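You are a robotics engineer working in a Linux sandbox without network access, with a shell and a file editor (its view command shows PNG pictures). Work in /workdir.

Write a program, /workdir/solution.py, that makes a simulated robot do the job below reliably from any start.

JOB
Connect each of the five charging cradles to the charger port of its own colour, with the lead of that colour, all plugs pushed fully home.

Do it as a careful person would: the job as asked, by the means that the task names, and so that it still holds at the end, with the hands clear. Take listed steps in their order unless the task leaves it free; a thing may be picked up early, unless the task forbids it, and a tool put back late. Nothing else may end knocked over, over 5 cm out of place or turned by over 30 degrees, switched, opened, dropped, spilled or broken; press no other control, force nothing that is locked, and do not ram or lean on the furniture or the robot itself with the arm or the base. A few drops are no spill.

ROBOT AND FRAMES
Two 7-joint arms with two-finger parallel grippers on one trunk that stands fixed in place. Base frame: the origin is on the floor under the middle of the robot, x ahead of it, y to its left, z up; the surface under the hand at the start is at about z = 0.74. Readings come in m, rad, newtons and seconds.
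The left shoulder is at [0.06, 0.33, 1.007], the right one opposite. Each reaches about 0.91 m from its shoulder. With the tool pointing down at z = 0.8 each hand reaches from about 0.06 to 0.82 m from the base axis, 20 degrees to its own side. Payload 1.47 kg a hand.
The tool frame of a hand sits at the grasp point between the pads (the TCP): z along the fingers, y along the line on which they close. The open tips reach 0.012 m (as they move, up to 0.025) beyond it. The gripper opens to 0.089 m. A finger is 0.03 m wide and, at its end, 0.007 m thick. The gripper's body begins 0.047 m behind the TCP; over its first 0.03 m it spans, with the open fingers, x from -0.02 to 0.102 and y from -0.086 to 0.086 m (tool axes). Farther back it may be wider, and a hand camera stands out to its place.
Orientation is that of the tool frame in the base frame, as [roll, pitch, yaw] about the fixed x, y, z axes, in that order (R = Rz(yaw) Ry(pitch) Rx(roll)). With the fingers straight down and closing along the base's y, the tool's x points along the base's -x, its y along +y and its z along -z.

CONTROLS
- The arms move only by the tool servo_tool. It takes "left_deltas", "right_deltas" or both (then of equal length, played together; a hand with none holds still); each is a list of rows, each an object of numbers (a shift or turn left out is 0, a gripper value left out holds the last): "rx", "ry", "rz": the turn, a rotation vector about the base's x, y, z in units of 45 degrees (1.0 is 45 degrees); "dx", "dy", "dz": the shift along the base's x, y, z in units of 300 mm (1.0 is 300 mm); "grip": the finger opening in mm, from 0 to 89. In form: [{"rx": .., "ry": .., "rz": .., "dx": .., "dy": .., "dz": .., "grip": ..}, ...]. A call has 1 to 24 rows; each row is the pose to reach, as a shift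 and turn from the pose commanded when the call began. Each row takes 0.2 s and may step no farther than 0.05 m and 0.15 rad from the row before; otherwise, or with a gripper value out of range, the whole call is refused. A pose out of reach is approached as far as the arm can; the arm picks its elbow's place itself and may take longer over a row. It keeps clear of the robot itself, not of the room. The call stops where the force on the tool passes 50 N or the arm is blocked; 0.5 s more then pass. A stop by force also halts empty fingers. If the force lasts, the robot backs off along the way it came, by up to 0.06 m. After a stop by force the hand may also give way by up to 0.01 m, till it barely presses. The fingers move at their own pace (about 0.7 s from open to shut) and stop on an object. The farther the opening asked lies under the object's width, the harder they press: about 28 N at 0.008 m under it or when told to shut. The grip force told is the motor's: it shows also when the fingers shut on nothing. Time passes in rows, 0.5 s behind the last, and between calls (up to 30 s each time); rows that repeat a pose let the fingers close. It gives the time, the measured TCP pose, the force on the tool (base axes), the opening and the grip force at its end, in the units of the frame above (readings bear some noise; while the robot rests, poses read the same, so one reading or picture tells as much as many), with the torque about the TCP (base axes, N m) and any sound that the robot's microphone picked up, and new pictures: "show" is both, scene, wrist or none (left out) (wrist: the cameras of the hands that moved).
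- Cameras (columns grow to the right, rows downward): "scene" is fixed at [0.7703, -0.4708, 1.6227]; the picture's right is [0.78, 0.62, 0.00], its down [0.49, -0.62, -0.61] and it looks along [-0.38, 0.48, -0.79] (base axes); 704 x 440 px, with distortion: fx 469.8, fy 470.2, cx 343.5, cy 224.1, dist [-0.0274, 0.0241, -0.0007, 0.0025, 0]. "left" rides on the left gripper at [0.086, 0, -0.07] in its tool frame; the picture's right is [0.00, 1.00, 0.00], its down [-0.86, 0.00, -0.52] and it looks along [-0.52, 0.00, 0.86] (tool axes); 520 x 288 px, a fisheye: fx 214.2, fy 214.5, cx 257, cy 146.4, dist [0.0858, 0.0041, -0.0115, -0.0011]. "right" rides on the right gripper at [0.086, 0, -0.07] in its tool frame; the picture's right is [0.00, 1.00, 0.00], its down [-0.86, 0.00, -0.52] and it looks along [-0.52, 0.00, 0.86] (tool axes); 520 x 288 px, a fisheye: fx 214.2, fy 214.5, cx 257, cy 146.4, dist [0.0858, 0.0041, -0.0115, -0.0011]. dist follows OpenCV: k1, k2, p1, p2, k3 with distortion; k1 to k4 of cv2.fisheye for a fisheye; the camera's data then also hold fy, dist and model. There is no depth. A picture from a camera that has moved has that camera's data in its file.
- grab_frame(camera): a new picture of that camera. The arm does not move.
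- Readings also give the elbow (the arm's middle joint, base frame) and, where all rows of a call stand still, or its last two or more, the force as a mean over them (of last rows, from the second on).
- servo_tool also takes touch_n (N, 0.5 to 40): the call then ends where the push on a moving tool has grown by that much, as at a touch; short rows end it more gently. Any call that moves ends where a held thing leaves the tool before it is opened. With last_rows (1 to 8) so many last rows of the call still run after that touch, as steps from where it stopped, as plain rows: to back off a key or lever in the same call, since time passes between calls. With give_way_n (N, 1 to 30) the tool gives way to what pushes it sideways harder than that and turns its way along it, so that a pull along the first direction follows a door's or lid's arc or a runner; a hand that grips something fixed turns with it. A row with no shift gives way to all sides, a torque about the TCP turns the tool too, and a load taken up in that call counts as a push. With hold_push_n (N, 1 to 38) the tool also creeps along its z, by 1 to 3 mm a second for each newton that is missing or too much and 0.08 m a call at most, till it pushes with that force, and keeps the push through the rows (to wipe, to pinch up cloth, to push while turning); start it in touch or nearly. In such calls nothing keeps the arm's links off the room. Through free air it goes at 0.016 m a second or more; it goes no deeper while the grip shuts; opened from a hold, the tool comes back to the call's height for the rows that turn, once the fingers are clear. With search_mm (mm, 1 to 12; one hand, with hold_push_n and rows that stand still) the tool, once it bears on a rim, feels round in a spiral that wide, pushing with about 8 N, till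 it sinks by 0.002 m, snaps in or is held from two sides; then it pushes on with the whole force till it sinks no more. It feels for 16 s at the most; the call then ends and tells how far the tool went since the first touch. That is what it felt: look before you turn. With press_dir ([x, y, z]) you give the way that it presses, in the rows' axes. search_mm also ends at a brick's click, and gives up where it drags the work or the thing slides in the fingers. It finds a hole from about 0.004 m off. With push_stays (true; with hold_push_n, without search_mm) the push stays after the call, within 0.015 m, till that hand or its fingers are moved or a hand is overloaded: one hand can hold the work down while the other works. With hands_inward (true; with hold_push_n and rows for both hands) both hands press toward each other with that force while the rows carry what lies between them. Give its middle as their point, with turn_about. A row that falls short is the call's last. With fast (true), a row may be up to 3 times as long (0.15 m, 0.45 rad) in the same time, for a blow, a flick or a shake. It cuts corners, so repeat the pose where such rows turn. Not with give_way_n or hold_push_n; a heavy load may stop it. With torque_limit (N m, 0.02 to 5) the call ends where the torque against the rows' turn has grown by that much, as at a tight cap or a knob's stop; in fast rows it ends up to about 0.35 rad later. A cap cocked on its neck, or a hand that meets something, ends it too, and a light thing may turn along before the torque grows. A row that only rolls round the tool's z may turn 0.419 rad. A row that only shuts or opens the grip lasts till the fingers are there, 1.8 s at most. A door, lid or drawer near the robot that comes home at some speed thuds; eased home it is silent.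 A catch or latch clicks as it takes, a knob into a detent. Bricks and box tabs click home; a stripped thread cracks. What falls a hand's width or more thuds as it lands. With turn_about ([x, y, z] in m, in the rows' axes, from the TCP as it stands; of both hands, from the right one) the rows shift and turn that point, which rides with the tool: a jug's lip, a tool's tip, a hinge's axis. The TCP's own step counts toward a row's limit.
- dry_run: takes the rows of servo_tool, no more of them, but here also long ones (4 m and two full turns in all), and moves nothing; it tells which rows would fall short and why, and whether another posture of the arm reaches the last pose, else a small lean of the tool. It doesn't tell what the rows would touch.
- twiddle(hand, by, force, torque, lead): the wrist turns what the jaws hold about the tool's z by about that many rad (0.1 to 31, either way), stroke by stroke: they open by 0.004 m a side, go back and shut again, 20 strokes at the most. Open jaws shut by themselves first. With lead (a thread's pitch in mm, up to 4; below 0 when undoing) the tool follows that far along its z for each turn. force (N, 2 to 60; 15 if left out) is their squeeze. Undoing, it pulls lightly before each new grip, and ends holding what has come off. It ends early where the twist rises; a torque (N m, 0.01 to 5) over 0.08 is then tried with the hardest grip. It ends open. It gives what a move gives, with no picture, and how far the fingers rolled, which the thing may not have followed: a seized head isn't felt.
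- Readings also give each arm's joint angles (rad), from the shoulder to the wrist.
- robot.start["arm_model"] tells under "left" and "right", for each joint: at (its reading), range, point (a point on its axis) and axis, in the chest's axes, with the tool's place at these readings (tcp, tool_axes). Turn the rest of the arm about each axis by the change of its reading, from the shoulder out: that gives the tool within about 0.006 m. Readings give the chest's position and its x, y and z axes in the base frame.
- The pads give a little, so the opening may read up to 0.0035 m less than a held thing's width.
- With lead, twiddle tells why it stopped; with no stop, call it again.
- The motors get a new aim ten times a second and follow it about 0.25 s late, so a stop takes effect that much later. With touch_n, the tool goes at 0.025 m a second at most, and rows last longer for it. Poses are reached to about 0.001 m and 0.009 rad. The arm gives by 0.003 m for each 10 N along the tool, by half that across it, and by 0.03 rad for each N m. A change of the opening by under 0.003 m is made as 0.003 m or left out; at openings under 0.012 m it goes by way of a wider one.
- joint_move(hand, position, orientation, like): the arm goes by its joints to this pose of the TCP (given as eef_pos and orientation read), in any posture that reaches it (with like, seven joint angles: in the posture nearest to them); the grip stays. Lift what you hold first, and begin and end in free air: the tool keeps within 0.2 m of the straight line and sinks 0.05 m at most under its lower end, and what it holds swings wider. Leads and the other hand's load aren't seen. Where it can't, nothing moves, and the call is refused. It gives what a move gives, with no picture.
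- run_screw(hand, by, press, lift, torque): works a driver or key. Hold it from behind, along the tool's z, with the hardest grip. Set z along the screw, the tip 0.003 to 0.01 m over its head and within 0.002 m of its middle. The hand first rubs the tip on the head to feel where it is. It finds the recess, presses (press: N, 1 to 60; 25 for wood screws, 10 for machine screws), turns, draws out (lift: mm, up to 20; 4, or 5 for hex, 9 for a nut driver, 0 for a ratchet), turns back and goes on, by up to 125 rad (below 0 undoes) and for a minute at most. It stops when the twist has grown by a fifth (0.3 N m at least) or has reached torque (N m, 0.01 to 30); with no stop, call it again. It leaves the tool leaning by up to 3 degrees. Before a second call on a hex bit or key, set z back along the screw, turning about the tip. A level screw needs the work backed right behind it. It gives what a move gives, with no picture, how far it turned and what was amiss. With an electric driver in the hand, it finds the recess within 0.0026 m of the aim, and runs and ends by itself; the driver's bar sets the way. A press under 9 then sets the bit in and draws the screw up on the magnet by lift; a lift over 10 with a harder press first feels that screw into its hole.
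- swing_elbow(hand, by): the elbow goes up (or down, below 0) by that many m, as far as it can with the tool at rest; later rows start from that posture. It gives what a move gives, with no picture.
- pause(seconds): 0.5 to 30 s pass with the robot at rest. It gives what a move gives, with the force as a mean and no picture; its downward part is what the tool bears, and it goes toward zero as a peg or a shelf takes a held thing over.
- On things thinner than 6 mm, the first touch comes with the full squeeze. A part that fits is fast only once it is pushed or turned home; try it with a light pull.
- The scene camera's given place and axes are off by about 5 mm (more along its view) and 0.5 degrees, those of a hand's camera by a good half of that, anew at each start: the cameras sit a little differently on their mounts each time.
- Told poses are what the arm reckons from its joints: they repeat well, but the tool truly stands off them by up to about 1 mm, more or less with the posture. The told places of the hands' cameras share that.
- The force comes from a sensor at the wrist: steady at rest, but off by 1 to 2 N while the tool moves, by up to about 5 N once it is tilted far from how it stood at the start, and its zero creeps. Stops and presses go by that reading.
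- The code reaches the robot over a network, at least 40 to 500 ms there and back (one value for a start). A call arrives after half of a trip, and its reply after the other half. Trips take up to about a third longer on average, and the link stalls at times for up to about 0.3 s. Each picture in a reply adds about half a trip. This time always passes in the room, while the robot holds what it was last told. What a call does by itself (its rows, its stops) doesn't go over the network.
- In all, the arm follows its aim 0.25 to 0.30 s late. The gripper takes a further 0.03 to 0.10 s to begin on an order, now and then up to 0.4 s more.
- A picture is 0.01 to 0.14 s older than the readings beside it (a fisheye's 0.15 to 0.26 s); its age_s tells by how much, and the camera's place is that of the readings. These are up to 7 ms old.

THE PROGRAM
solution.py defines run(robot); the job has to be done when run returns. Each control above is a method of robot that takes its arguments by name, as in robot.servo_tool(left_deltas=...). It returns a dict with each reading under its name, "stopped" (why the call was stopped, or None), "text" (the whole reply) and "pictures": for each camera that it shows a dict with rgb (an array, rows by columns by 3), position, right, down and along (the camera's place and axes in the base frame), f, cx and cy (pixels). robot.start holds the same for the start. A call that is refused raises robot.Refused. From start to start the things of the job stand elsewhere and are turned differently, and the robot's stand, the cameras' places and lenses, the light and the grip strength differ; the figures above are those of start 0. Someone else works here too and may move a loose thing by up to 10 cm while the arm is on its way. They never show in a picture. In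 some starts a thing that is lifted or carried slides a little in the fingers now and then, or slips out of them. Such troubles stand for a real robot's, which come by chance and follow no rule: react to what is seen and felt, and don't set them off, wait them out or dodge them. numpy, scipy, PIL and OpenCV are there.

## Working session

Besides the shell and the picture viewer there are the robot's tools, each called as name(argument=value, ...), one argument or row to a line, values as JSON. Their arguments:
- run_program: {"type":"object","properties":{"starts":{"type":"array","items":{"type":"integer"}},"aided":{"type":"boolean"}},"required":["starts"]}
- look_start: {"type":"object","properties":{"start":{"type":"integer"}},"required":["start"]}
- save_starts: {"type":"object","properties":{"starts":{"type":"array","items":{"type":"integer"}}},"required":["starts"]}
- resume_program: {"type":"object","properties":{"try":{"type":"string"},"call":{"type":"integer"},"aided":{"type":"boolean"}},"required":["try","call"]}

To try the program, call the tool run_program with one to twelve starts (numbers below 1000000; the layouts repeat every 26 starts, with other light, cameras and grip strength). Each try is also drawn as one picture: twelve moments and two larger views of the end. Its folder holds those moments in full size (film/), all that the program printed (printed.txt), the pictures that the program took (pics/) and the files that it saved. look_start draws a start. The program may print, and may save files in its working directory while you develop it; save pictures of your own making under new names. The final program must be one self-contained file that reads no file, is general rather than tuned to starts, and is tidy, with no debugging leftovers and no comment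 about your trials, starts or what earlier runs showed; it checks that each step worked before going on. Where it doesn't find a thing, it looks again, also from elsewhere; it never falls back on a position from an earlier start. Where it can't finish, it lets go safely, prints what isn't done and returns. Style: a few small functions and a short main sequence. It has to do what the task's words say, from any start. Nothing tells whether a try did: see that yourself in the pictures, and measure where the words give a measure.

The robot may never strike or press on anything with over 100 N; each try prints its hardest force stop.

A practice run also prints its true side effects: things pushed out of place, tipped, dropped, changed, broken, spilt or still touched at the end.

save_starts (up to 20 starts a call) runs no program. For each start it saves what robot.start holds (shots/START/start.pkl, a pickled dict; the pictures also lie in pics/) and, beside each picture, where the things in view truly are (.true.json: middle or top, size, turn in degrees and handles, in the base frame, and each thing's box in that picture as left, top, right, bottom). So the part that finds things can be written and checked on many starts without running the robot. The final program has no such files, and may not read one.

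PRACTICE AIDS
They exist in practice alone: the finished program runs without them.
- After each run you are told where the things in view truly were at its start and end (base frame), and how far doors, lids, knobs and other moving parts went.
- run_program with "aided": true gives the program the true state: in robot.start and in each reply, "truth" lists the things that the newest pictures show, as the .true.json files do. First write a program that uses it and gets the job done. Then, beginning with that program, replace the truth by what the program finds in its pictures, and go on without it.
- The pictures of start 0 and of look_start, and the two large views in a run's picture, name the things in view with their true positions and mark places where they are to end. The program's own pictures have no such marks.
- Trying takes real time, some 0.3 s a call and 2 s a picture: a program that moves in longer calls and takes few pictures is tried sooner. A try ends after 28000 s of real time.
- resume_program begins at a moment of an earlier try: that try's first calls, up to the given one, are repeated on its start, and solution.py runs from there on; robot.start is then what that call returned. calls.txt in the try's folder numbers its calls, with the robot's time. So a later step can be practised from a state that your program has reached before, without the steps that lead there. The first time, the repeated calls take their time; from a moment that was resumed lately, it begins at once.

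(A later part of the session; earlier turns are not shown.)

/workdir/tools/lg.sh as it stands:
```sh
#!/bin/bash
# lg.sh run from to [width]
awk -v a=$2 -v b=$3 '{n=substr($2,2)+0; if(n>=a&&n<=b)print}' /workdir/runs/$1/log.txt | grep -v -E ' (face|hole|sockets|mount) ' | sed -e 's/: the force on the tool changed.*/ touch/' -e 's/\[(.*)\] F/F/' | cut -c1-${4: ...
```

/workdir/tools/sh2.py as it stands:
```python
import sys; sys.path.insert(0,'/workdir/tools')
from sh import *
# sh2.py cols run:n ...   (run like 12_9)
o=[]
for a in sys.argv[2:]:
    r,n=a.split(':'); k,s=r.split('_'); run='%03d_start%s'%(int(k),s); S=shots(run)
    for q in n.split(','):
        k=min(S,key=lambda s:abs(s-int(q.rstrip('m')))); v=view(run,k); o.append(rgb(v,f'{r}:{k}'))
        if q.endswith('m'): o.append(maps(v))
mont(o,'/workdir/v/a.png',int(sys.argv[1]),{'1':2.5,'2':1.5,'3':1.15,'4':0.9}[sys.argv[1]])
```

run_program(
  starts=[142,90,168,194,60,154,131,156,146,132,151,68],
  aided=true,
)

```text
start 142: the program ran to its end; ended at 3290 s after 2026 calls; force stops 0; side effects: none; picture: runs/024_start142/film.png
truly, at the start (base frame, m): red lead middle [0.416, 0.158, 0.744]; red plug middle [0.527, 0.191, 0.746], turned -97.0 degrees; red plug middle [0.549, 0.144, 0.746], turned -87.0 degrees; blue lead middle [0.445, -0.223, 0.742]; blue plug middle [0.566, -0.256, 0.746], turned -117.0 degrees; blue plug middle [0.544, -0.299, 0.746], turned -118.0 degrees; green lead middle [0.402, 0.13, 0.743]; green plug middle [0.525, 0.103, 0.746], turned -116.0 degrees; green plug middle [0.504, 0.058, 0.746], turned -106.0 degrees; yellow lead middle [0.455, 0.289, 0.742]; yellow plug middle [0.541, 0.38, 0.746], turned -55.0 degrees; yellow plug middle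 [0.569, 0.341, 0.746], turned -55.0 degrees; black lead middle [0.341, -0.152, 0.743]; black plug middle [0.467, -0.101, 0.746], turned -74.0 degrees; black plug middle [0.448, -0.131, 0.746], turned -62.0 degrees; nutmeg grinder middle [0.706, 0.255, 0.818], turned -90.0 degrees
truly, at the end (base frame, m): red lead middle [0.52, 0.173, 0.761]; red plug middle [0.6, 0.35, 0.776], turned -90.0 degrees; red plug middle [0.6, 0.036, 0.776], turned -90.0 degrees; blue lead middle [0.504, 0.108, 0.763]; blue plug middle [0.6, 0.255, 0.776], turned -90.0 degrees; blue plug middle [0.6, -0.036, 0.775], turned -90.0 degrees; green lead middle [0.505, 0.056, 0.765]; green plug middle [0.6, 0.16, 0.776], turned -90.0 degrees; green plug middle [0.6, -0.072, 0.776], turned -62.0 degrees; yellow lead middle [0.511, -0.05, 0.766]; yellow plug middle [0.6, -0.16, 0.776], turned 112.0 degrees; yellow plug middle [0.6, 0.072, 0.776], turned -96.0 degrees; black lead middle [0.497, -0.117, 0.757]; black plug middle [0.6, 0.0, 0.776], turned -90.0 degrees; black plug middle [0.6, -0.255, 0.776], turned -90.0 degrees; milk whisk middle [0.706, 0.35, 0.828], turned -90.0 degrees
clock 3290 wall 2093 calls 2026

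start 90: the program ran to its end; ended at 2200 s after 1417 calls; force stops 0; side effects: none; picture: runs/024_start90/film.png
truly, at the start (base frame, m): red lead middle [0.416, 0.158, 0.744]; red plug middle [0.527, 0.191, 0.746], turned -97.0 degrees; red plug middle [0.549, 0.144, 0.746], turned -87.0 degrees; blue lead middle [0.445, -0.223, 0.742]; blue plug middle [0.566, -0.256, 0.746], turned -117.0 degrees; blue plug middle [0.544, -0.299, 0.746], turned -118.0 degrees; green lead middle [0.402, 0.13, 0.743]; green plug middle [0.525, 0.103, 0.746], turned -116.0 degrees; green plug middle [0.504, 0.058, 0.746], turned -106.0 degrees; yellow lead middle [0.455, 0.289, 0.742]; yellow plug middle [0.541, 0.38, 0.746], turned -55.0 degrees; yellow plug middle [0.569, 0.341, 0.746], turned -55.0 degrees; black lead middle [0.341, -0.152, 0.743]; black plug middle [0.467, -0.101, 0.746], turned -74.0 degrees; black plug middle [0.448, -0.131, 0.746], turned -62.0 degrees; candle lighter middle [0.706, -0.16, 0.832], turned -90.0 degrees
truly, at the end (base frame, m): red lead middle [0.524, 0.171, 0.764]; red plug middle [0.6, 0.35, 0.776], turned -89.0 degrees; red plug middle [0.6, 0.036, 0.776], turned -90.0 degrees; blue lead middle [0.506, 0.107, 0.762]; blue plug middle [0.6, 0.255, 0.776], turned -91.0 degrees; blue plug middle [0.6, -0.036, 0.776], turned -39.0 degrees; green lead middle [0.516, 0.081, 0.763]; green plug middle [0.6, 0.16, 0.776], turned -89.0 degrees; green plug middle [0.6, -0.072, 0.776], turned -89.0 degrees; yellow lead middle [0.495, -0.059, 0.759]; yellow plug middle [0.6, 0.072, 0.776], turned -89.0 degrees; yellow plug middle [0.6, -0.16, 0.776], turned -90.0 degrees; black lead middle [0.497, -0.129, 0.757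]; black plug middle [0.6, 0.0, 0.776], turned -89.0 degrees; black plug middle [0.6, -0.255, 0.776], turned -90.0 degrees; milk whisk middle [0.706, 0.35, 0.828], turned -90.0 degrees
clock 2200 wall 1506 calls 1417

start 168: the program ran to its end; ended at 1963 s after 1189 calls; force stops 0; side effects: none; picture: runs/024_start168/film.png
truly, at the start (base frame, m): red lead middle [0.416, 0.158, 0.744]; red plug middle [0.527, 0.191, 0.746], turned -97.0 degrees; red plug middle [0.549, 0.144, 0.746], turned -87.0 degrees; blue lead middle [0.445, -0.223, 0.742]; blue plug middle [0.566, -0.256, 0.746], turned -117.0 degrees; blue plug middle [0.544, -0.299, 0.746], turned -118.0 degrees; green lead middle [0.402, 0.13, 0.743]; green plug middle [0.525, 0.103, 0.746], turned -116.0 degrees; green plug middle [0.504, 0.058, 0.746], turned -106.0 degrees; yellow lead middle [0.455, 0.289, 0.742]; yellow plug middle [0.541, 0.38, 0.746], turned -55.0 degrees; yellow plug middle [0.569, 0.341, 0.746], turned -55.0 degrees; black lead middle [0.341, -0.152, 0.743]; black plug middle [0.467, -0.101, 0.746], turned -74.0 degrees; black plug middle [0.448, -0.131, 0.746], turned -62.0 degrees; candle lighter middle [0.706, -0.16, 0.832], turned -90.0 degrees
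truly, at the end (base frame, m): red lead middle [0.548, 0.178, 0.768]; red plug middle [0.6, 0.35, 0.776], turned -90.0 degrees; red plug middle [0.6, 0.036, 0.776], turned 22.0 degrees; blue lead middle [0.514, 0.109, 0.761]; blue plug middle [0.6, 0.255, 0.776], turned 171.0 degrees; blue plug middle [0.6, -0.036, 0.776], turned -90.0 degrees; green lead middle [0.535, 0.075, 0.768]; green plug middle [0.6, 0.16, 0.776], turned -90.0 degrees; green plug middle [0.6, -0.072, 0.776], turned -90.0 degrees; yellow lead middle [0.534, -0.06, 0.773]; yellow plug middle [0.6, -0.16, 0.776], turned 165.0 degrees; yellow plug middle [0.6, 0.072, 0.776], turned -90.0 degrees; black lead middle [0.497, -0.128, 0.757]; black plug middle [0.6, 0.0, 0.776], turned -90.0 degrees; black plug middle [0.6, -0.255, 0.776], turned -90.0 degrees; milk whisk middle [0.706, 0.35, 0.828], turned -90.0 degrees
clock 1963 wall 1303 calls 1189

start 194: the program ran to its end; ended at 3755 s after 2434 calls; force stops 0; side effects: none; picture: runs/024_start194/film.png
truly, at the start (base frame, m): red lead middle [0.416, 0.158, 0.744]; red plug middle [0.527, 0.191, 0.746], turned -97.0 degrees; red plug middle [0.549, 0.144, 0.746], turned -87.0 degrees; blue lead middle [0.445, -0.223, 0.742]; blue plug middle [0.566, -0.256, 0.746], turned -117.0 degrees; blue plug middle [0.544, -0.299, 0.746], turned -118.0 degrees; green lead middle [0.402, 0.13, 0.743]; green plug middle [0.525, 0.103, 0.746], turned -116.0 degrees; green plug middle [0.504, 0.058, 0.746], turned -106.0 degrees; yellow lead middle [0.455, 0.289, 0.742]; yellow plug middle [0.541, 0.38, 0.746], turned -55.0 degrees; yellow plug middle [0.569, 0.341, 0.746], turned -55.0 degrees; black lead middle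 [0.341, -0.152, 0.743]; black plug middle [0.467, -0.101, 0.746], turned -74.0 degrees; black plug middle [0.448, -0.131, 0.746], turned -62.0 degrees; electric corkscrew middle [0.706, 0.16, 0.824], turned -90.0 degrees
truly, at the end (base frame, m): red lead middle [0.521, 0.174, 0.759]; red plug middle [0.6, 0.35, 0.776], turned -90.0 degrees; red plug middle [0.6, 0.036, 0.776], turned -90.0 degrees; blue lead middle [0.504, 0.108, 0.759]; blue plug middle [0.6, 0.255, 0.776], turned -90.0 degrees; blue plug middle [0.6, -0.036, 0.776], turned -90.0 degrees; green lead middle [0.529, 0.063, 0.763]; green plug middle [0.6, 0.16, 0.776], turned -90.0 degrees; green plug middle [0.6, -0.072, 0.776], turned -90.0 degrees; yellow lead middle [0.496, -0.043, 0.76]; yellow plug middle [0.6, 0.072, 0.776], turned -90.0 degrees; yellow plug middle [0.6, -0.16, 0.776], turned 29.0 degrees; black lead middle [0.497, -0.124, 0.755]; black plug middle [0.6, 0.0, 0.776], turned -90.0 degrees; black plug middle [0.6, -0.255, 0.776], turned -90.0 degrees; milk whisk middle [0.706, 0.35, 0.828], turned -90.0 degrees
clock 3755 wall 2467 calls 2434

start 60: the program ran to its end; ended at 2292 s after 1122 calls; force stops 0; side effects: none; picture: runs/024_start60/film.png
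truly, at the start (base frame, m): red lead middle [0.474, 0.177, 0.744]; red plug middle [0.599, 0.166, 0.746], turned -107.0 degrees; red plug middle [0.586, 0.119, 0.746], turned -103.0 degrees; blue lead middle [0.524, -0.241, 0.743]; blue plug middle [0.641, -0.29, 0.746], turned -123.0 degrees; blue plug middle [0.612, -0.328, 0.746], turned -123.0 degrees; green lead middle [0.501, 0.073, 0.742]; green plug middle [0.625, 0.059, 0.746], turned -108.0 degrees; green plug middle [0.611, 0.013, 0.746], turned -108.0 degrees; yellow lead middle [0.44, 0.207, 0.744]; yellow plug middle [0.518, 0.304, 0.746], turned -51.0 degrees; yellow plug middle [0.549, 0.268, 0.746], turned -51.0 degrees; black lead middle [0.482, -0.143, 0.743]; black plug middle [0.567, -0.052, 0.746], turned -53.0 degrees; black plug middle [0.596, -0.091, 0.746], turned -53.0 degrees
truly, at the end (base frame, m): red lead middle [0.648, 0.162, 0.778]; red plug middle [0.699, 0.349, 0.775], turned -88.0 degrees; red plug middle [0.7, 0.036, 0.776], turned -90.0 degrees; blue lead middle [0.645, 0.089, 0.767]; blue plug middle [0.7, -0.036, 0.776], turned 90.0 degrees; blue plug middle [0.699, 0.255, 0.775], turned 91.0 degrees; green lead middle [0.594, 0.043, 0.752]; green plug middle [0.7, 0.16, 0.776], turned -90.0 degrees; green plug middle [0.7, -0.072, 0.776], turned -90.0 degrees; yellow lead middle [0.639, -0.016, 0.771]; yellow plug middle [0.7, -0.16, 0.775], turned -91.0 degrees; yellow plug middle [0.7, 0.072, 0.776], turned -90.0 degrees; black lead middle [0.636, -0.096, 0.765]; black plug middle [0.7, 0.0, 0.776], turned -42.0 degrees; black plug middle [0.7, -0.255, 0.776], turned 135.0 degrees; milk whisk middle [0.806, 0.35, 0.828], turned -90.0 degrees
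clock 2292 wall 1500 calls 1122

start 154: the program ran to its end; ended at 1265 s after 771 calls; force stops 0; side effects: none; picture: runs/024_start154/film.png
truly, at the start (base frame, m): red lead middle [0.463, 0.164, 0.745]; red plug middle [0.598, 0.165, 0.746], turned -96.0 degrees; red plug middle [0.568, 0.109, 0.746], turned -97.0 degrees; blue lead middle [0.496, -0.368, 0.742]; blue plug middle [0.62, -0.348, 0.746], turned -92.0 degrees; blue plug middle [0.619, -0.396, 0.746], turned -92.0 degrees; green lead middle [0.444, -0.032, 0.742]; green plug middle [0.56, 0.024, 0.746], turned -72.0 degrees; green plug middle [0.566, -0.023, 0.746], turned -77.0 degrees; yellow lead middle [0.495, 0.169, 0.742]; yellow plug middle [0.589, 0.25, 0.746], turned -67.0 degrees; yellow plug middle [0.616, 0.209, 0.746], turned -61.0 degrees; black lead middle [0.432, -0.095, 0.743]; black plug middle [0.557, -0.076, 0.746], turned -89.0 degrees; black plug middle [0.552, -0.122, 0.746], turned -95.0 degrees; honey stirrer middle [0.756, -0.255, 0.831], turned -90.0 degrees
truly, at the end (base frame, m): red lead middle [0.574, 0.171, 0.756]; red plug middle [0.65, 0.35, 0.776], turned -90.0 degrees; red plug middle [0.65, 0.036, 0.776], turned -90.0 degrees; blue lead middle [0.554, 0.11, 0.759]; blue plug middle [0.65, 0.255, 0.776], turned -90.0 degrees; blue plug middle [0.65, -0.036, 0.776], turned -90.0 degrees; green lead middle [0.567, 0.021, 0.759]; green plug middle [0.65, 0.16, 0.776], turned -90.0 degrees; green plug middle [0.65, -0.072, 0.776], turned -90.0 degrees; yellow lead middle [0.588, -0.034, 0.768]; yellow plug middle [0.65, 0.072, 0.776], turned -90.0 degrees; yellow plug middle [0.65, -0.16, 0.776], turned -151.0 degrees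; black lead middle [0.547, -0.129, 0.755]; black plug middle [0.65, 0.0, 0.776], turned -90.0 degrees; black plug middle [0.65, -0.255, 0.776], turned -90.0 degrees; milk whisk middle [0.756, 0.35, 0.828], turned -90.0 degrees
clock 1264 wall 882 calls 771

start 131: the program ran to its end; ended at 1382 s after 798 calls; force stops 0; side effects: none; picture: runs/024_start131/film.png
truly, at the start (base frame, m): red lead middle [0.329, 0.044, 0.742]; red plug middle [0.454, 0.059, 0.746], turned -94.0 degrees; red plug middle [0.45, 0.011, 0.746], turned -94.0 degrees; blue lead middle [0.345, -0.292, 0.742]; blue plug middle [0.458, -0.237, 0.746], turned -75.0 degrees; blue plug middle [0.47, -0.284, 0.746], turned -75.0 degrees; green lead middle [0.424, -0.01, 0.743]; green plug middle [0.517, -0.01, 0.746], turned -65.0 degrees; green plug middle [0.538, -0.053, 0.746], turned -65.0 degrees; yellow lead middle [0.45, 0.189, 0.742]; yellow plug middle [0.554, 0.26, 0.746], turned -67.0 degrees; yellow plug middle [0.573, 0.216, 0.746], turned -67.0 degrees; black lead middle [0.335, -0.12, 0.742]; black plug middle [0.458, -0.099, 0.746], turned -91.0 degrees; black plug middle [0.457, -0.147, 0.746], turned -91.0 degrees; nutmeg grinder middle [0.706, 0.255, 0.818], turned -90.0 degrees
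truly, at the end (base frame, m): red lead middle [0.512, 0.193, 0.757]; red plug middle [0.6, 0.35, 0.776], turned -90.0 degrees; red plug middle [0.6, 0.036, 0.776], turned -90.0 degrees; blue lead middle [0.504, 0.108, 0.758]; blue plug middle [0.6, 0.255, 0.776], turned -90.0 degrees; blue plug middle [0.6, -0.036, 0.776], turned -90.0 degrees; green lead middle [0.501, 0.066, 0.753]; green plug middle [0.6, 0.16, 0.776], turned -90.0 degrees; green plug middle [0.6, -0.072, 0.776], turned -90.0 degrees; yellow lead middle [0.492, -0.042, 0.758]; yellow plug middle [0.6, 0.072, 0.776], turned -90.0 degrees; yellow plug middle [0.6, -0.16, 0.776], turned -90.0 degrees; black lead middle [0.497, -0.128, 0.756]; black plug middle [0.6, 0.0, 0.776], turned -90.0 degrees; black plug middle [0.6, -0.255, 0.776], turned -90.0 degrees; milk whisk middle [0.706, 0.35, 0.828], turned -90.0 degrees
clock 1382 wall 848 calls 798

start 156: the program ran to its end; ended at 1314 s after 778 calls; force stops 0; side effects: none; picture: runs/024_start156/film.png
truly, at the start (base frame, m): red lead middle [0.391, 0.233, 0.744]; red plug middle [0.507, 0.182, 0.746], turned -125.0 degrees; red plug middle [0.478, 0.143, 0.746], turned -124.0 degrees; blue lead middle [0.447, -0.294, 0.742]; blue plug middle [0.549, -0.221, 0.746], turned -65.0 degrees; blue plug middle [0.569, -0.265, 0.746], turned -65.0 degrees; green lead middle [0.435, 0.146, 0.743]; green plug middle [0.56, 0.125, 0.746], turned -109.0 degrees; green plug middle [0.54, 0.083, 0.746], turned -112.0 degrees; yellow lead middle [0.372, 0.307, 0.743]; yellow plug middle [0.472, 0.385, 0.746], turned -62.0 degrees; yellow plug middle [0.492, 0.341, 0.746], turned -65.0 degrees; black lead middle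 [0.474, 0.069, 0.743]; black plug middle [0.589, 0.021, 0.746], turned -122.0 degrees; black plug middle [0.563, -0.02, 0.746], turned -123.0 degrees; electric corkscrew middle [0.756, 0.21, 0.824], turned -90.0 degrees
truly, at the end (base frame, m): red lead middle [0.562, 0.242, 0.754]; red plug middle [0.65, 0.4, 0.775], turned -89.0 degrees; red plug middle [0.65, 0.086, 0.776], turned -89.0 degrees; blue lead middle [0.577, 0.173, 0.759]; blue plug middle [0.65, 0.305, 0.777], turned -174.0 degrees; blue plug middle [0.65, 0.014, 0.776], turned -90.0 degrees; green lead middle [0.543, 0.094, 0.756]; green plug middle [0.65, 0.21, 0.776], turned -89.0 degrees; green plug middle [0.65, -0.022, 0.776], turned -90.0 degrees; yellow lead middle [0.541, 0.007, 0.759]; yellow plug middle [0.65, 0.122, 0.776], turned -89.0 degrees; yellow plug middle [0.65, -0.11, 0.776], turned -90.0 degrees; black lead middle [0.547, -0.072, 0.755]; black plug middle [0.65, 0.05, 0.776], turned -89.0 degrees; black plug middle [0.65, -0.205, 0.776], turned -90.0 degrees; milk whisk middle [0.756, 0.4, 0.828], turned -90.0 degrees
clock 1314 wall 859 calls 778

start 146: the program ran to its end; ended at 1614 s after 818 calls; force stops 0; side effects: none; picture: runs/024_start146/film.png
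truly, at the start (base frame, m): red lead middle [0.452, 0.176, 0.742]; red plug middle [0.571, 0.135, 0.746], turned -120.0 degrees; red plug middle [0.547, 0.093, 0.746], turned -120.0 degrees; blue lead middle [0.385, -0.229, 0.742]; blue plug middle [0.501, -0.276, 0.746], turned -123.0 degrees; blue plug middle [0.475, -0.317, 0.746], turned -123.0 degrees; green lead middle [0.444, -0.068, 0.744]; green plug middle [0.54, 0.01, 0.746], turned -66.0 degrees; green plug middle [0.565, -0.032, 0.746], turned -62.0 degrees; yellow lead middle [0.443, 0.28, 0.742]; yellow plug middle [0.561, 0.322, 0.746], turned -82.0 degrees; yellow plug middle [0.568, 0.274, 0.746], turned -82.0 degrees; black lead middle [0.427, -0.098, 0.743]; black plug middle [0.548, -0.127, 0.746], turned -114.0 degrees; black plug middle [0.529, -0.171, 0.746], turned -110.0 degrees; nutmeg grinder middle [0.756, 0.205, 0.818], turned -90.0 degrees
truly, at the end (base frame, m): red lead middle [0.561, 0.143, 0.757]; red plug middle [0.65, 0.3, 0.776], turned -90.0 degrees; red plug middle [0.65, -0.014, 0.775], turned -90.0 degrees; blue lead middle [0.555, 0.058, 0.759]; blue plug middle [0.65, 0.205, 0.776], turned -90.0 degrees; blue plug middle [0.65, -0.086, 0.776], turned -90.0 degrees; green lead middle [0.596, -0.048, 0.767]; green plug middle [0.65, 0.11, 0.776], turned -89.0 degrees; green plug middle [0.65, -0.122, 0.776], turned -90.0 degrees; yellow lead middle [0.541, -0.091, 0.758]; yellow plug middle [0.65, 0.022, 0.776], turned -90.0 degrees; yellow plug middle [0.65, -0.21, 0.776], turned -90.0 degrees; black lead middle [0.597, -0.146, 0.767]; black plug middle [0.65, -0.05, 0.776], turned -90.0 degrees; black plug middle [0.65, -0.305, 0.776], turned -91.0 degrees;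 milk whisk middle [0.756, 0.3, 0.828], turned -90.0 degrees
clock 1614 wall 1057 calls 818

start 132: the program ran to its end; ended at 1218 s after 688 calls; force stops 0; side effects: none; picture: runs/024_start132/film.png
truly, at the start (base frame, m): red lead middle [0.546, 0.199, 0.742]; red plug middle [0.669, 0.224, 0.746], turned -90.0 degrees; red plug middle [0.67, 0.176, 0.746], turned -90.0 degrees; blue lead middle [0.515, -0.33, 0.742]; blue plug middle [0.616, -0.256, 0.746], turned -65.0 degrees; blue plug middle [0.637, -0.299, 0.746], turned -65.0 degrees; green lead middle [0.485, 0.024, 0.743]; green plug middle [0.609, 0.067, 0.746], turned -79.0 degrees; green plug middle [0.601, 0.027, 0.746], turned -81.0 degrees; yellow lead middle [0.488, 0.392, 0.742]; yellow plug middle [0.612, 0.415, 0.746], turned -91.0 degrees; yellow plug middle [0.611, 0.367, 0.746], turned -91.0 degrees; black lead middle [0.504, -0.029, 0.743]; black plug middle [0.624, -0.085, 0.746], turned -122.0 degrees; black plug middle [0.583, -0.117, 0.746], turned -118.0 degrees; nutmeg grinder middle [0.806, 0.305, 0.818], turned -90.0 degrees
truly, at the end (base frame, m): red lead middle [0.612, 0.243, 0.756]; red plug middle [0.7, 0.4, 0.776], turned -90.0 degrees; red plug middle [0.7, 0.086, 0.776], turned -90.0 degrees; blue lead middle [0.604, 0.158, 0.758]; blue plug middle [0.7, 0.305, 0.776], turned -90.0 degrees; blue plug middle [0.7, 0.014, 0.776], turned -90.0 degrees; green lead middle [0.593, 0.093, 0.754]; green plug middle [0.7, 0.21, 0.776], turned -90.0 degrees; green plug middle [0.7, -0.022, 0.776], turned -91.0 degrees; yellow lead middle [0.591, 0.008, 0.758]; yellow plug middle [0.7, 0.122, 0.776], turned -90.0 degrees; yellow plug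 middle [0.7, -0.11, 0.776], turned -91.0 degrees; black lead middle [0.597, -0.076, 0.755]; black plug middle [0.7, 0.05, 0.776], turned -90.0 degrees; black plug middle [0.7, -0.205, 0.776], turned -90.0 degrees; milk whisk middle [0.806, 0.4, 0.828], turned -90.0 degrees
clock 1217 wall 740 calls 688

start 151: the program ran to its end; ended at 1200 s after 809 calls; force stops 0; side effects: none; picture: runs/024_start151/film.png
truly, at the start (base frame, m): red lead middle [0.371, 0.255, 0.742]; red plug middle [0.497, 0.249, 0.746], turned -103.0 degrees; red plug middle [0.486, 0.202, 0.746], turned -103.0 degrees; blue lead middle [0.378, -0.213, 0.742]; blue plug middle [0.496, -0.256, 0.746], turned -121.0 degrees; blue plug middle [0.472, -0.298, 0.746], turned -121.0 degrees; green lead middle [0.4, -0.038, 0.742]; green plug middle [0.517, 0.01, 0.746], turned -81.0 degrees; green plug middle [0.524, -0.037, 0.746], turned -82.0 degrees; yellow lead middle [0.387, 0.358, 0.742]; yellow plug middle [0.512, 0.367, 0.746], turned -97.0 degrees; yellow plug middle [0.507, 0.32, 0.746], turned -97.0 degrees; black lead middle [0.42, -0.081, 0.744]; black plug middle [0.538, -0.089, 0.746], turned -107.0 degrees; black plug middle [0.541, -0.129, 0.746], turned -111.0 degrees; candle lighter middle [0.706, -0.11, 0.832], turned -90.0 degrees
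truly, at the end (base frame, m): red lead middle [0.511, 0.243, 0.757]; red plug middle [0.6, 0.4, 0.776], turned -90.0 degrees; red plug middle [0.6, 0.086, 0.776], turned -90.0 degrees; blue lead middle [0.504, 0.157, 0.759]; blue plug middle [0.6, 0.305, 0.776], turned -90.0 degrees; blue plug middle [0.6, 0.014, 0.776], turned -90.0 degrees; green lead middle [0.493, 0.094, 0.754]; green plug middle [0.6, 0.21, 0.776], turned -90.0 degrees; green plug middle [0.6, -0.022, 0.776], turned -90.0 degrees; yellow lead middle [0.491, 0.008, 0.758]; yellow plug middle [0.6, 0.122, 0.776], turned -90.0 degrees; yellow plug middle [0.6, -0.11, 0.776], turned -90.0 degrees; black lead middle [0.497, -0.077, 0.756]; black plug middle [0.6, 0.05, 0.776], turned -90.0 degrees; black plug middle [0.6, -0.205, 0.776], turned -90.0 degrees; milk whisk middle [0.706, 0.4, 0.828], turned -90.0 degrees
clock 1200 wall 767 calls 809

start 68: the program ran to its end; ended at 1264 s after 812 calls; force stops 0; side effects: none; picture: runs/024_start68/film.png
truly, at the start (base frame, m): red lead middle [0.452, 0.176, 0.742]; red plug middle [0.571, 0.135, 0.746], turned -120.0 degrees; red plug middle [0.547, 0.093, 0.746], turned -120.0 degrees; blue lead middle [0.385, -0.229, 0.742]; blue plug middle [0.501, -0.276, 0.746], turned -123.0 degrees; blue plug middle [0.475, -0.317, 0.746], turned -123.0 degrees; green lead middle [0.444, -0.068, 0.744]; green plug middle [0.54, 0.01, 0.746], turned -66.0 degrees; green plug middle [0.565, -0.032, 0.746], turned -62.0 degrees; yellow lead middle [0.443, 0.28, 0.742]; yellow plug middle [0.561, 0.322, 0.746], turned -82.0 degrees; yellow plug middle [0.568, 0.274, 0.746], turned -82.0 degrees; black lead middle [0.427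, -0.098, 0.743]; black plug middle [0.548, -0.127, 0.746], turned -114.0 degrees; black plug middle [0.529, -0.171, 0.746], turned -110.0 degrees; nutmeg grinder middle [0.756, 0.205, 0.818], turned -90.0 degrees
truly, at the end (base frame, m): red lead middle [0.561, 0.143, 0.757]; red plug middle [0.65, 0.3, 0.776], turned -90.0 degrees; red plug middle [0.65, -0.014, 0.776], turned -90.0 degrees; blue lead middle [0.554, 0.058, 0.758]; blue plug middle [0.65, 0.205, 0.776], turned -90.0 degrees; blue plug middle [0.65, -0.086, 0.776], turned -90.0 degrees; green lead middle [0.586, -0.018, 0.765]; green plug middle [0.65, -0.122, 0.776], turned 90.0 degrees; green plug middle [0.65, 0.11, 0.776], turned 90.0 degrees; yellow lead middle [0.542, -0.092, 0.758]; yellow plug middle [0.65, 0.022, 0.776], turned -90.0 degrees; yellow plug middle [0.65, -0.21, 0.776], turned -90.0 degrees; black lead middle [0.554, -0.161, 0.756]; black plug middle [0.65, -0.05, 0.776], turned -90.0 degrees; black plug middle [0.65, -0.305, 0.776], turned -90.0 degrees; milk whisk middle [0.756, 0.3, 0.828], turned -90.0 degrees
clock 1264 wall 935 calls 812
```

```bash
cd /workdir; cp main.py tools/main_v7.py; python tools/res.py 024
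```

```text
024_60 ok | uu kC89:(w20) kC109:h58(w3)DL rX149:L gC174:S gP207:S rP242:S rC274:S kC308:(w20) kC341:(w20) kC382:h42(w8)DL kC423:S kP472:L kP502:Lu kP545:(w20) kP574:h42(w7)DLu kP637:(w20)u kP664:h-18(w6)L kP695:S bC727:L yC756:uuL bP799:S bC833:S yP900:S yC933:S.[4]......[6][7]=10
024_68 ok | uu kC95:S kP127:h-18(w5)L kP154:h-18(w5)L kP203:h-18(w5)L kP236:(w17)S rX270:L gP294:S gC335:S yX370:L rC395:S rP429:S bC463:L bP489:S bC525:S yC563:L yP587:S yC620:uuSRu..........=10
024_90 ok | uu gP97:S gC134:S bX170:h42(w8)DL kC195:S kP227:S yX265:h48(w6)DL rC290:uS rP327:h136(w0)Lu rP350:h138(w0)L rP372:h152(w14)L rP397:h126(w0)L rP421:h126(w0)L rP441:h124(w0)L rP469:h132(w0)L rP494:h122(w0)L rP523:h130(w0)L yC550:L yP578:S yC611:uuS rP655:h104(w14)L bC681:L bP707:uxxS bC766:(w15)xxxxxxxxL bC897:xS rP943:h100(w14)Lu rP975:h110(w14)L rP999:h90(w2)!dL<pop> rP1024:i0...(w0).(w0)....=8 bP1180:S rP1218:(w17)xS.....(w17).....=10
024_131 ok | uu rX97:L gC121:S gP157:S kC192:S kP223:S yX257:L yX280:L rC304:uh44(w6)DL rC334:S rP367:S bC401:L bP425:S bC461:uuS yC504:u(w20) yC539:h42(w7)DL yP573:S yC607:uuSu..........=10
024_132 ok | uu gX80:L kP110:S kC142:S yX174:L rC197:S rP230:S gP264:xxxS gC328:S bC360:L bP384:S bC417:S yC449:Lu yP476:S yC507:S..........=10
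024_142 ok | uu gP97:S gC133:S yX172:h52(w3)DL rC197:S rP231:h148(w0)Lu rP265:h154(w0)L rP287:h160(w0)L bX309:h42(w8)DL kC334:S kP368:(w20) kP394:h42(w8)DLu kP431:uu(w20) kP459:h42(w6)DL kP497:S rP534:h136(w0)L rP556:h136(w0)L rP576:h148(w0)L rP596:h130(w0)L rP618:h158(w0)L rP641:h126(w0)L yC666:L yP690:S yC724:uuS rP774:h124(w14)L bC794:uL bP822:S bC860:uuS rP906:uh116(w0)L rP931:h124(w0)L rP952:h112(w2)!dL<pop> rP975:S..(w0)[4]......=9 gP1169:h84(w0)L gP1199:h90(w0)L gP1227:u gP1246: gP1262: gP1278: gP1294:h72(w14)L gP1316:uh100(w2)!dL<pop> gP1347:h86(w14)L..(w0).(w0).(w0)...=7 gX1515:uh100(w2)DL yP1542:uuS kP1596:uuuuuh-18(w5)L kP1667:uuS gP1718:xxxxxxxxL gP1835:S..........=10
024_146 ok | uu kC95:S kP127:h-18(w6)L kP154:h58(w2)DL kP215:xS rX262:L gP286:S gC326:S yX359:L rC382:S rP419:uS bC462:L bP491:S bC524:S yC559:L yP583:S yC620:uuSRu..........=10
024_151 ok | uu gC92:S gP130:S kP166:S kC206:S yX238:L yX265:L rC292:S rP325:S bC357:L bP381:S bC417:uuRL bC453:RL bC482:RL bC509:uS yC552:L yP576:S yC609:uuSu..........=10
024_154 ok | uu gX89:L kC115:S kP157:S yX195:L rC220:S rP254:Su gP293:S gC325:S yC360:h42(w7)D!cL yX389:L bC414:L bP440:S bC473:uuS yC520:uL yP556:S yC594:S..........=10
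024_156 ok | uu kC92:S kP129:S rC163:S rP201:S gC236:S gP276:(w20) gP296:h92(w3)DLu gP324:S yC358:h-18(w6)L bC382:L bP408:Su bC447:uuR!cL bC486:L bC511:xS yP557:S yC592:S..........=10
024_168 ok | uu gP97:S gC131:S bX165:h42(w8)DL kC190:S kP227:S yX267:h42(w7)DL rC292:uS rP331:h136(w0)L rP353:h138(w0)Lu rP378:h128(w0)L rP402:h144(w0)L rP422:h152(w13)L rP442:h118(w13)L rP462:h122(w13)L rP487:h114(w0)L rP510:h126(w13)L yC532:L yP556:S yC592:uuS rP633:h104(w3)!dL<pop> bC656:Lu..(w0)(w0).(w0)..(w0).=6 gP810:h92(w3)DLu gP840:S rP874:Lu rP902:uuS bP944:uS bC991:S..[3].u.[4]....=10
024_194 ok | uu gP97:S gC133:S bX172:h42(w8)DL kC199:S kP231:(w20) kP265:h-18(w5)Lu kP302:uuuS yX356:h46(w6)DL rC381:S rP413:uh132(w0)L rP437:h134(w0)L rP461:h122(w0)L rP483:h140(w0)L rP508:h120(w0)L rP537:h122(w0)L rP564:h110(w14)L rP590:h116(w14)L rP614:h94(w2)!dL<pop> yC637:L.(w0)(w0)(w0).(w0)(w0).(w0).=4 rX785:Lu gP817:h50(w14)L gP839:h92(w3)DL rP862:h-18(w5)L rP886:xS gP933:h44(w7)DL gP959:S yP997:S yC1031:uuxxxxxxxxL yC1134:uuxxxxxxxxL yC1241:xxxxxxxxL yC1333:uxxxxxxxxL yC1435:uuuuu(w20) yC1513:uuuh42(w6)DL yC1559:uuu(w16)xxxxxxxxLu yC1710:uuxxxxxxxxL yC1837:xxxxxxxxL yC1972:uuxxxxxxxxL yC2095:uuuS bC2178:L bP2204:S bC2242:uuS....u......=10
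```

```bash
cd /workdir; python tools/top.py 3 24_168:97,131,165,267,292,331,422,532,633; cp v/a.png v/b.png; python tools/sh2.py 3 24_168:335,426,637 24_142:235 24_90:331 24_194:420; tools/lg.sh 024_start168 331 353 200 | grep -v -E "joints|plugs (blue|yel)"
```

```text
 552.3 #331 plugs red ['(0.5976 0.1893 76d q0.96)'] | TRUE (0.6130 0.3500 0.776 0d t90) (0.5957 0.1917 0.746 78d t90)
 552.3 #331 effort {'red': 2.1, 'blue': 11.9, 'yellow': 10.9}
 552.3 #331 MOVE red port (0.5976 0.1893 76d q0.96) [0.416 0.036 0.776] True None
 557.7 #334 inspect left ['(0.5968 0.1907 78d q0.95)'] | TRUE (0.6130 0.3500 0.776 0d t90) (0.5957 0.1917 0.746 78d t90)
 557.7 #334 crossed 0.036 [0.189 0.113] [(0.064, 0.05), (0.066, 0.05), (0.068, 0.05)] 59
 571.8 #344 pick 136 left tilt 0.0 yaw 26.0 flip False off [-0.1 -0.1 -0.3] w 0.0 F [0.2 0.1 0.3] | INHAND [  4.5 -84.4  33.9] dyaw -26 tilt 90 [0.613 0.    0.776]
 571.8 #344 lay [0.5538 0.0649 0.7654] w 0.0 F [0.2 0.1 0.3]
 586.1 #353 plugs red ['(0.6020 0.1923 74d q0.96)'] | TRUE (0.6130 0.3500 0.776 0d t90) (0.6008 0.1944 0.746 73d t89)
 586.1 #353 effort {'red': 3.1, 'blue': 11.9, 'yellow': 10.9}
 586.1 #353 MOVE red port (0.6020 0.1923 74d q0.96) [0.416 0.036 0.776] True None
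```

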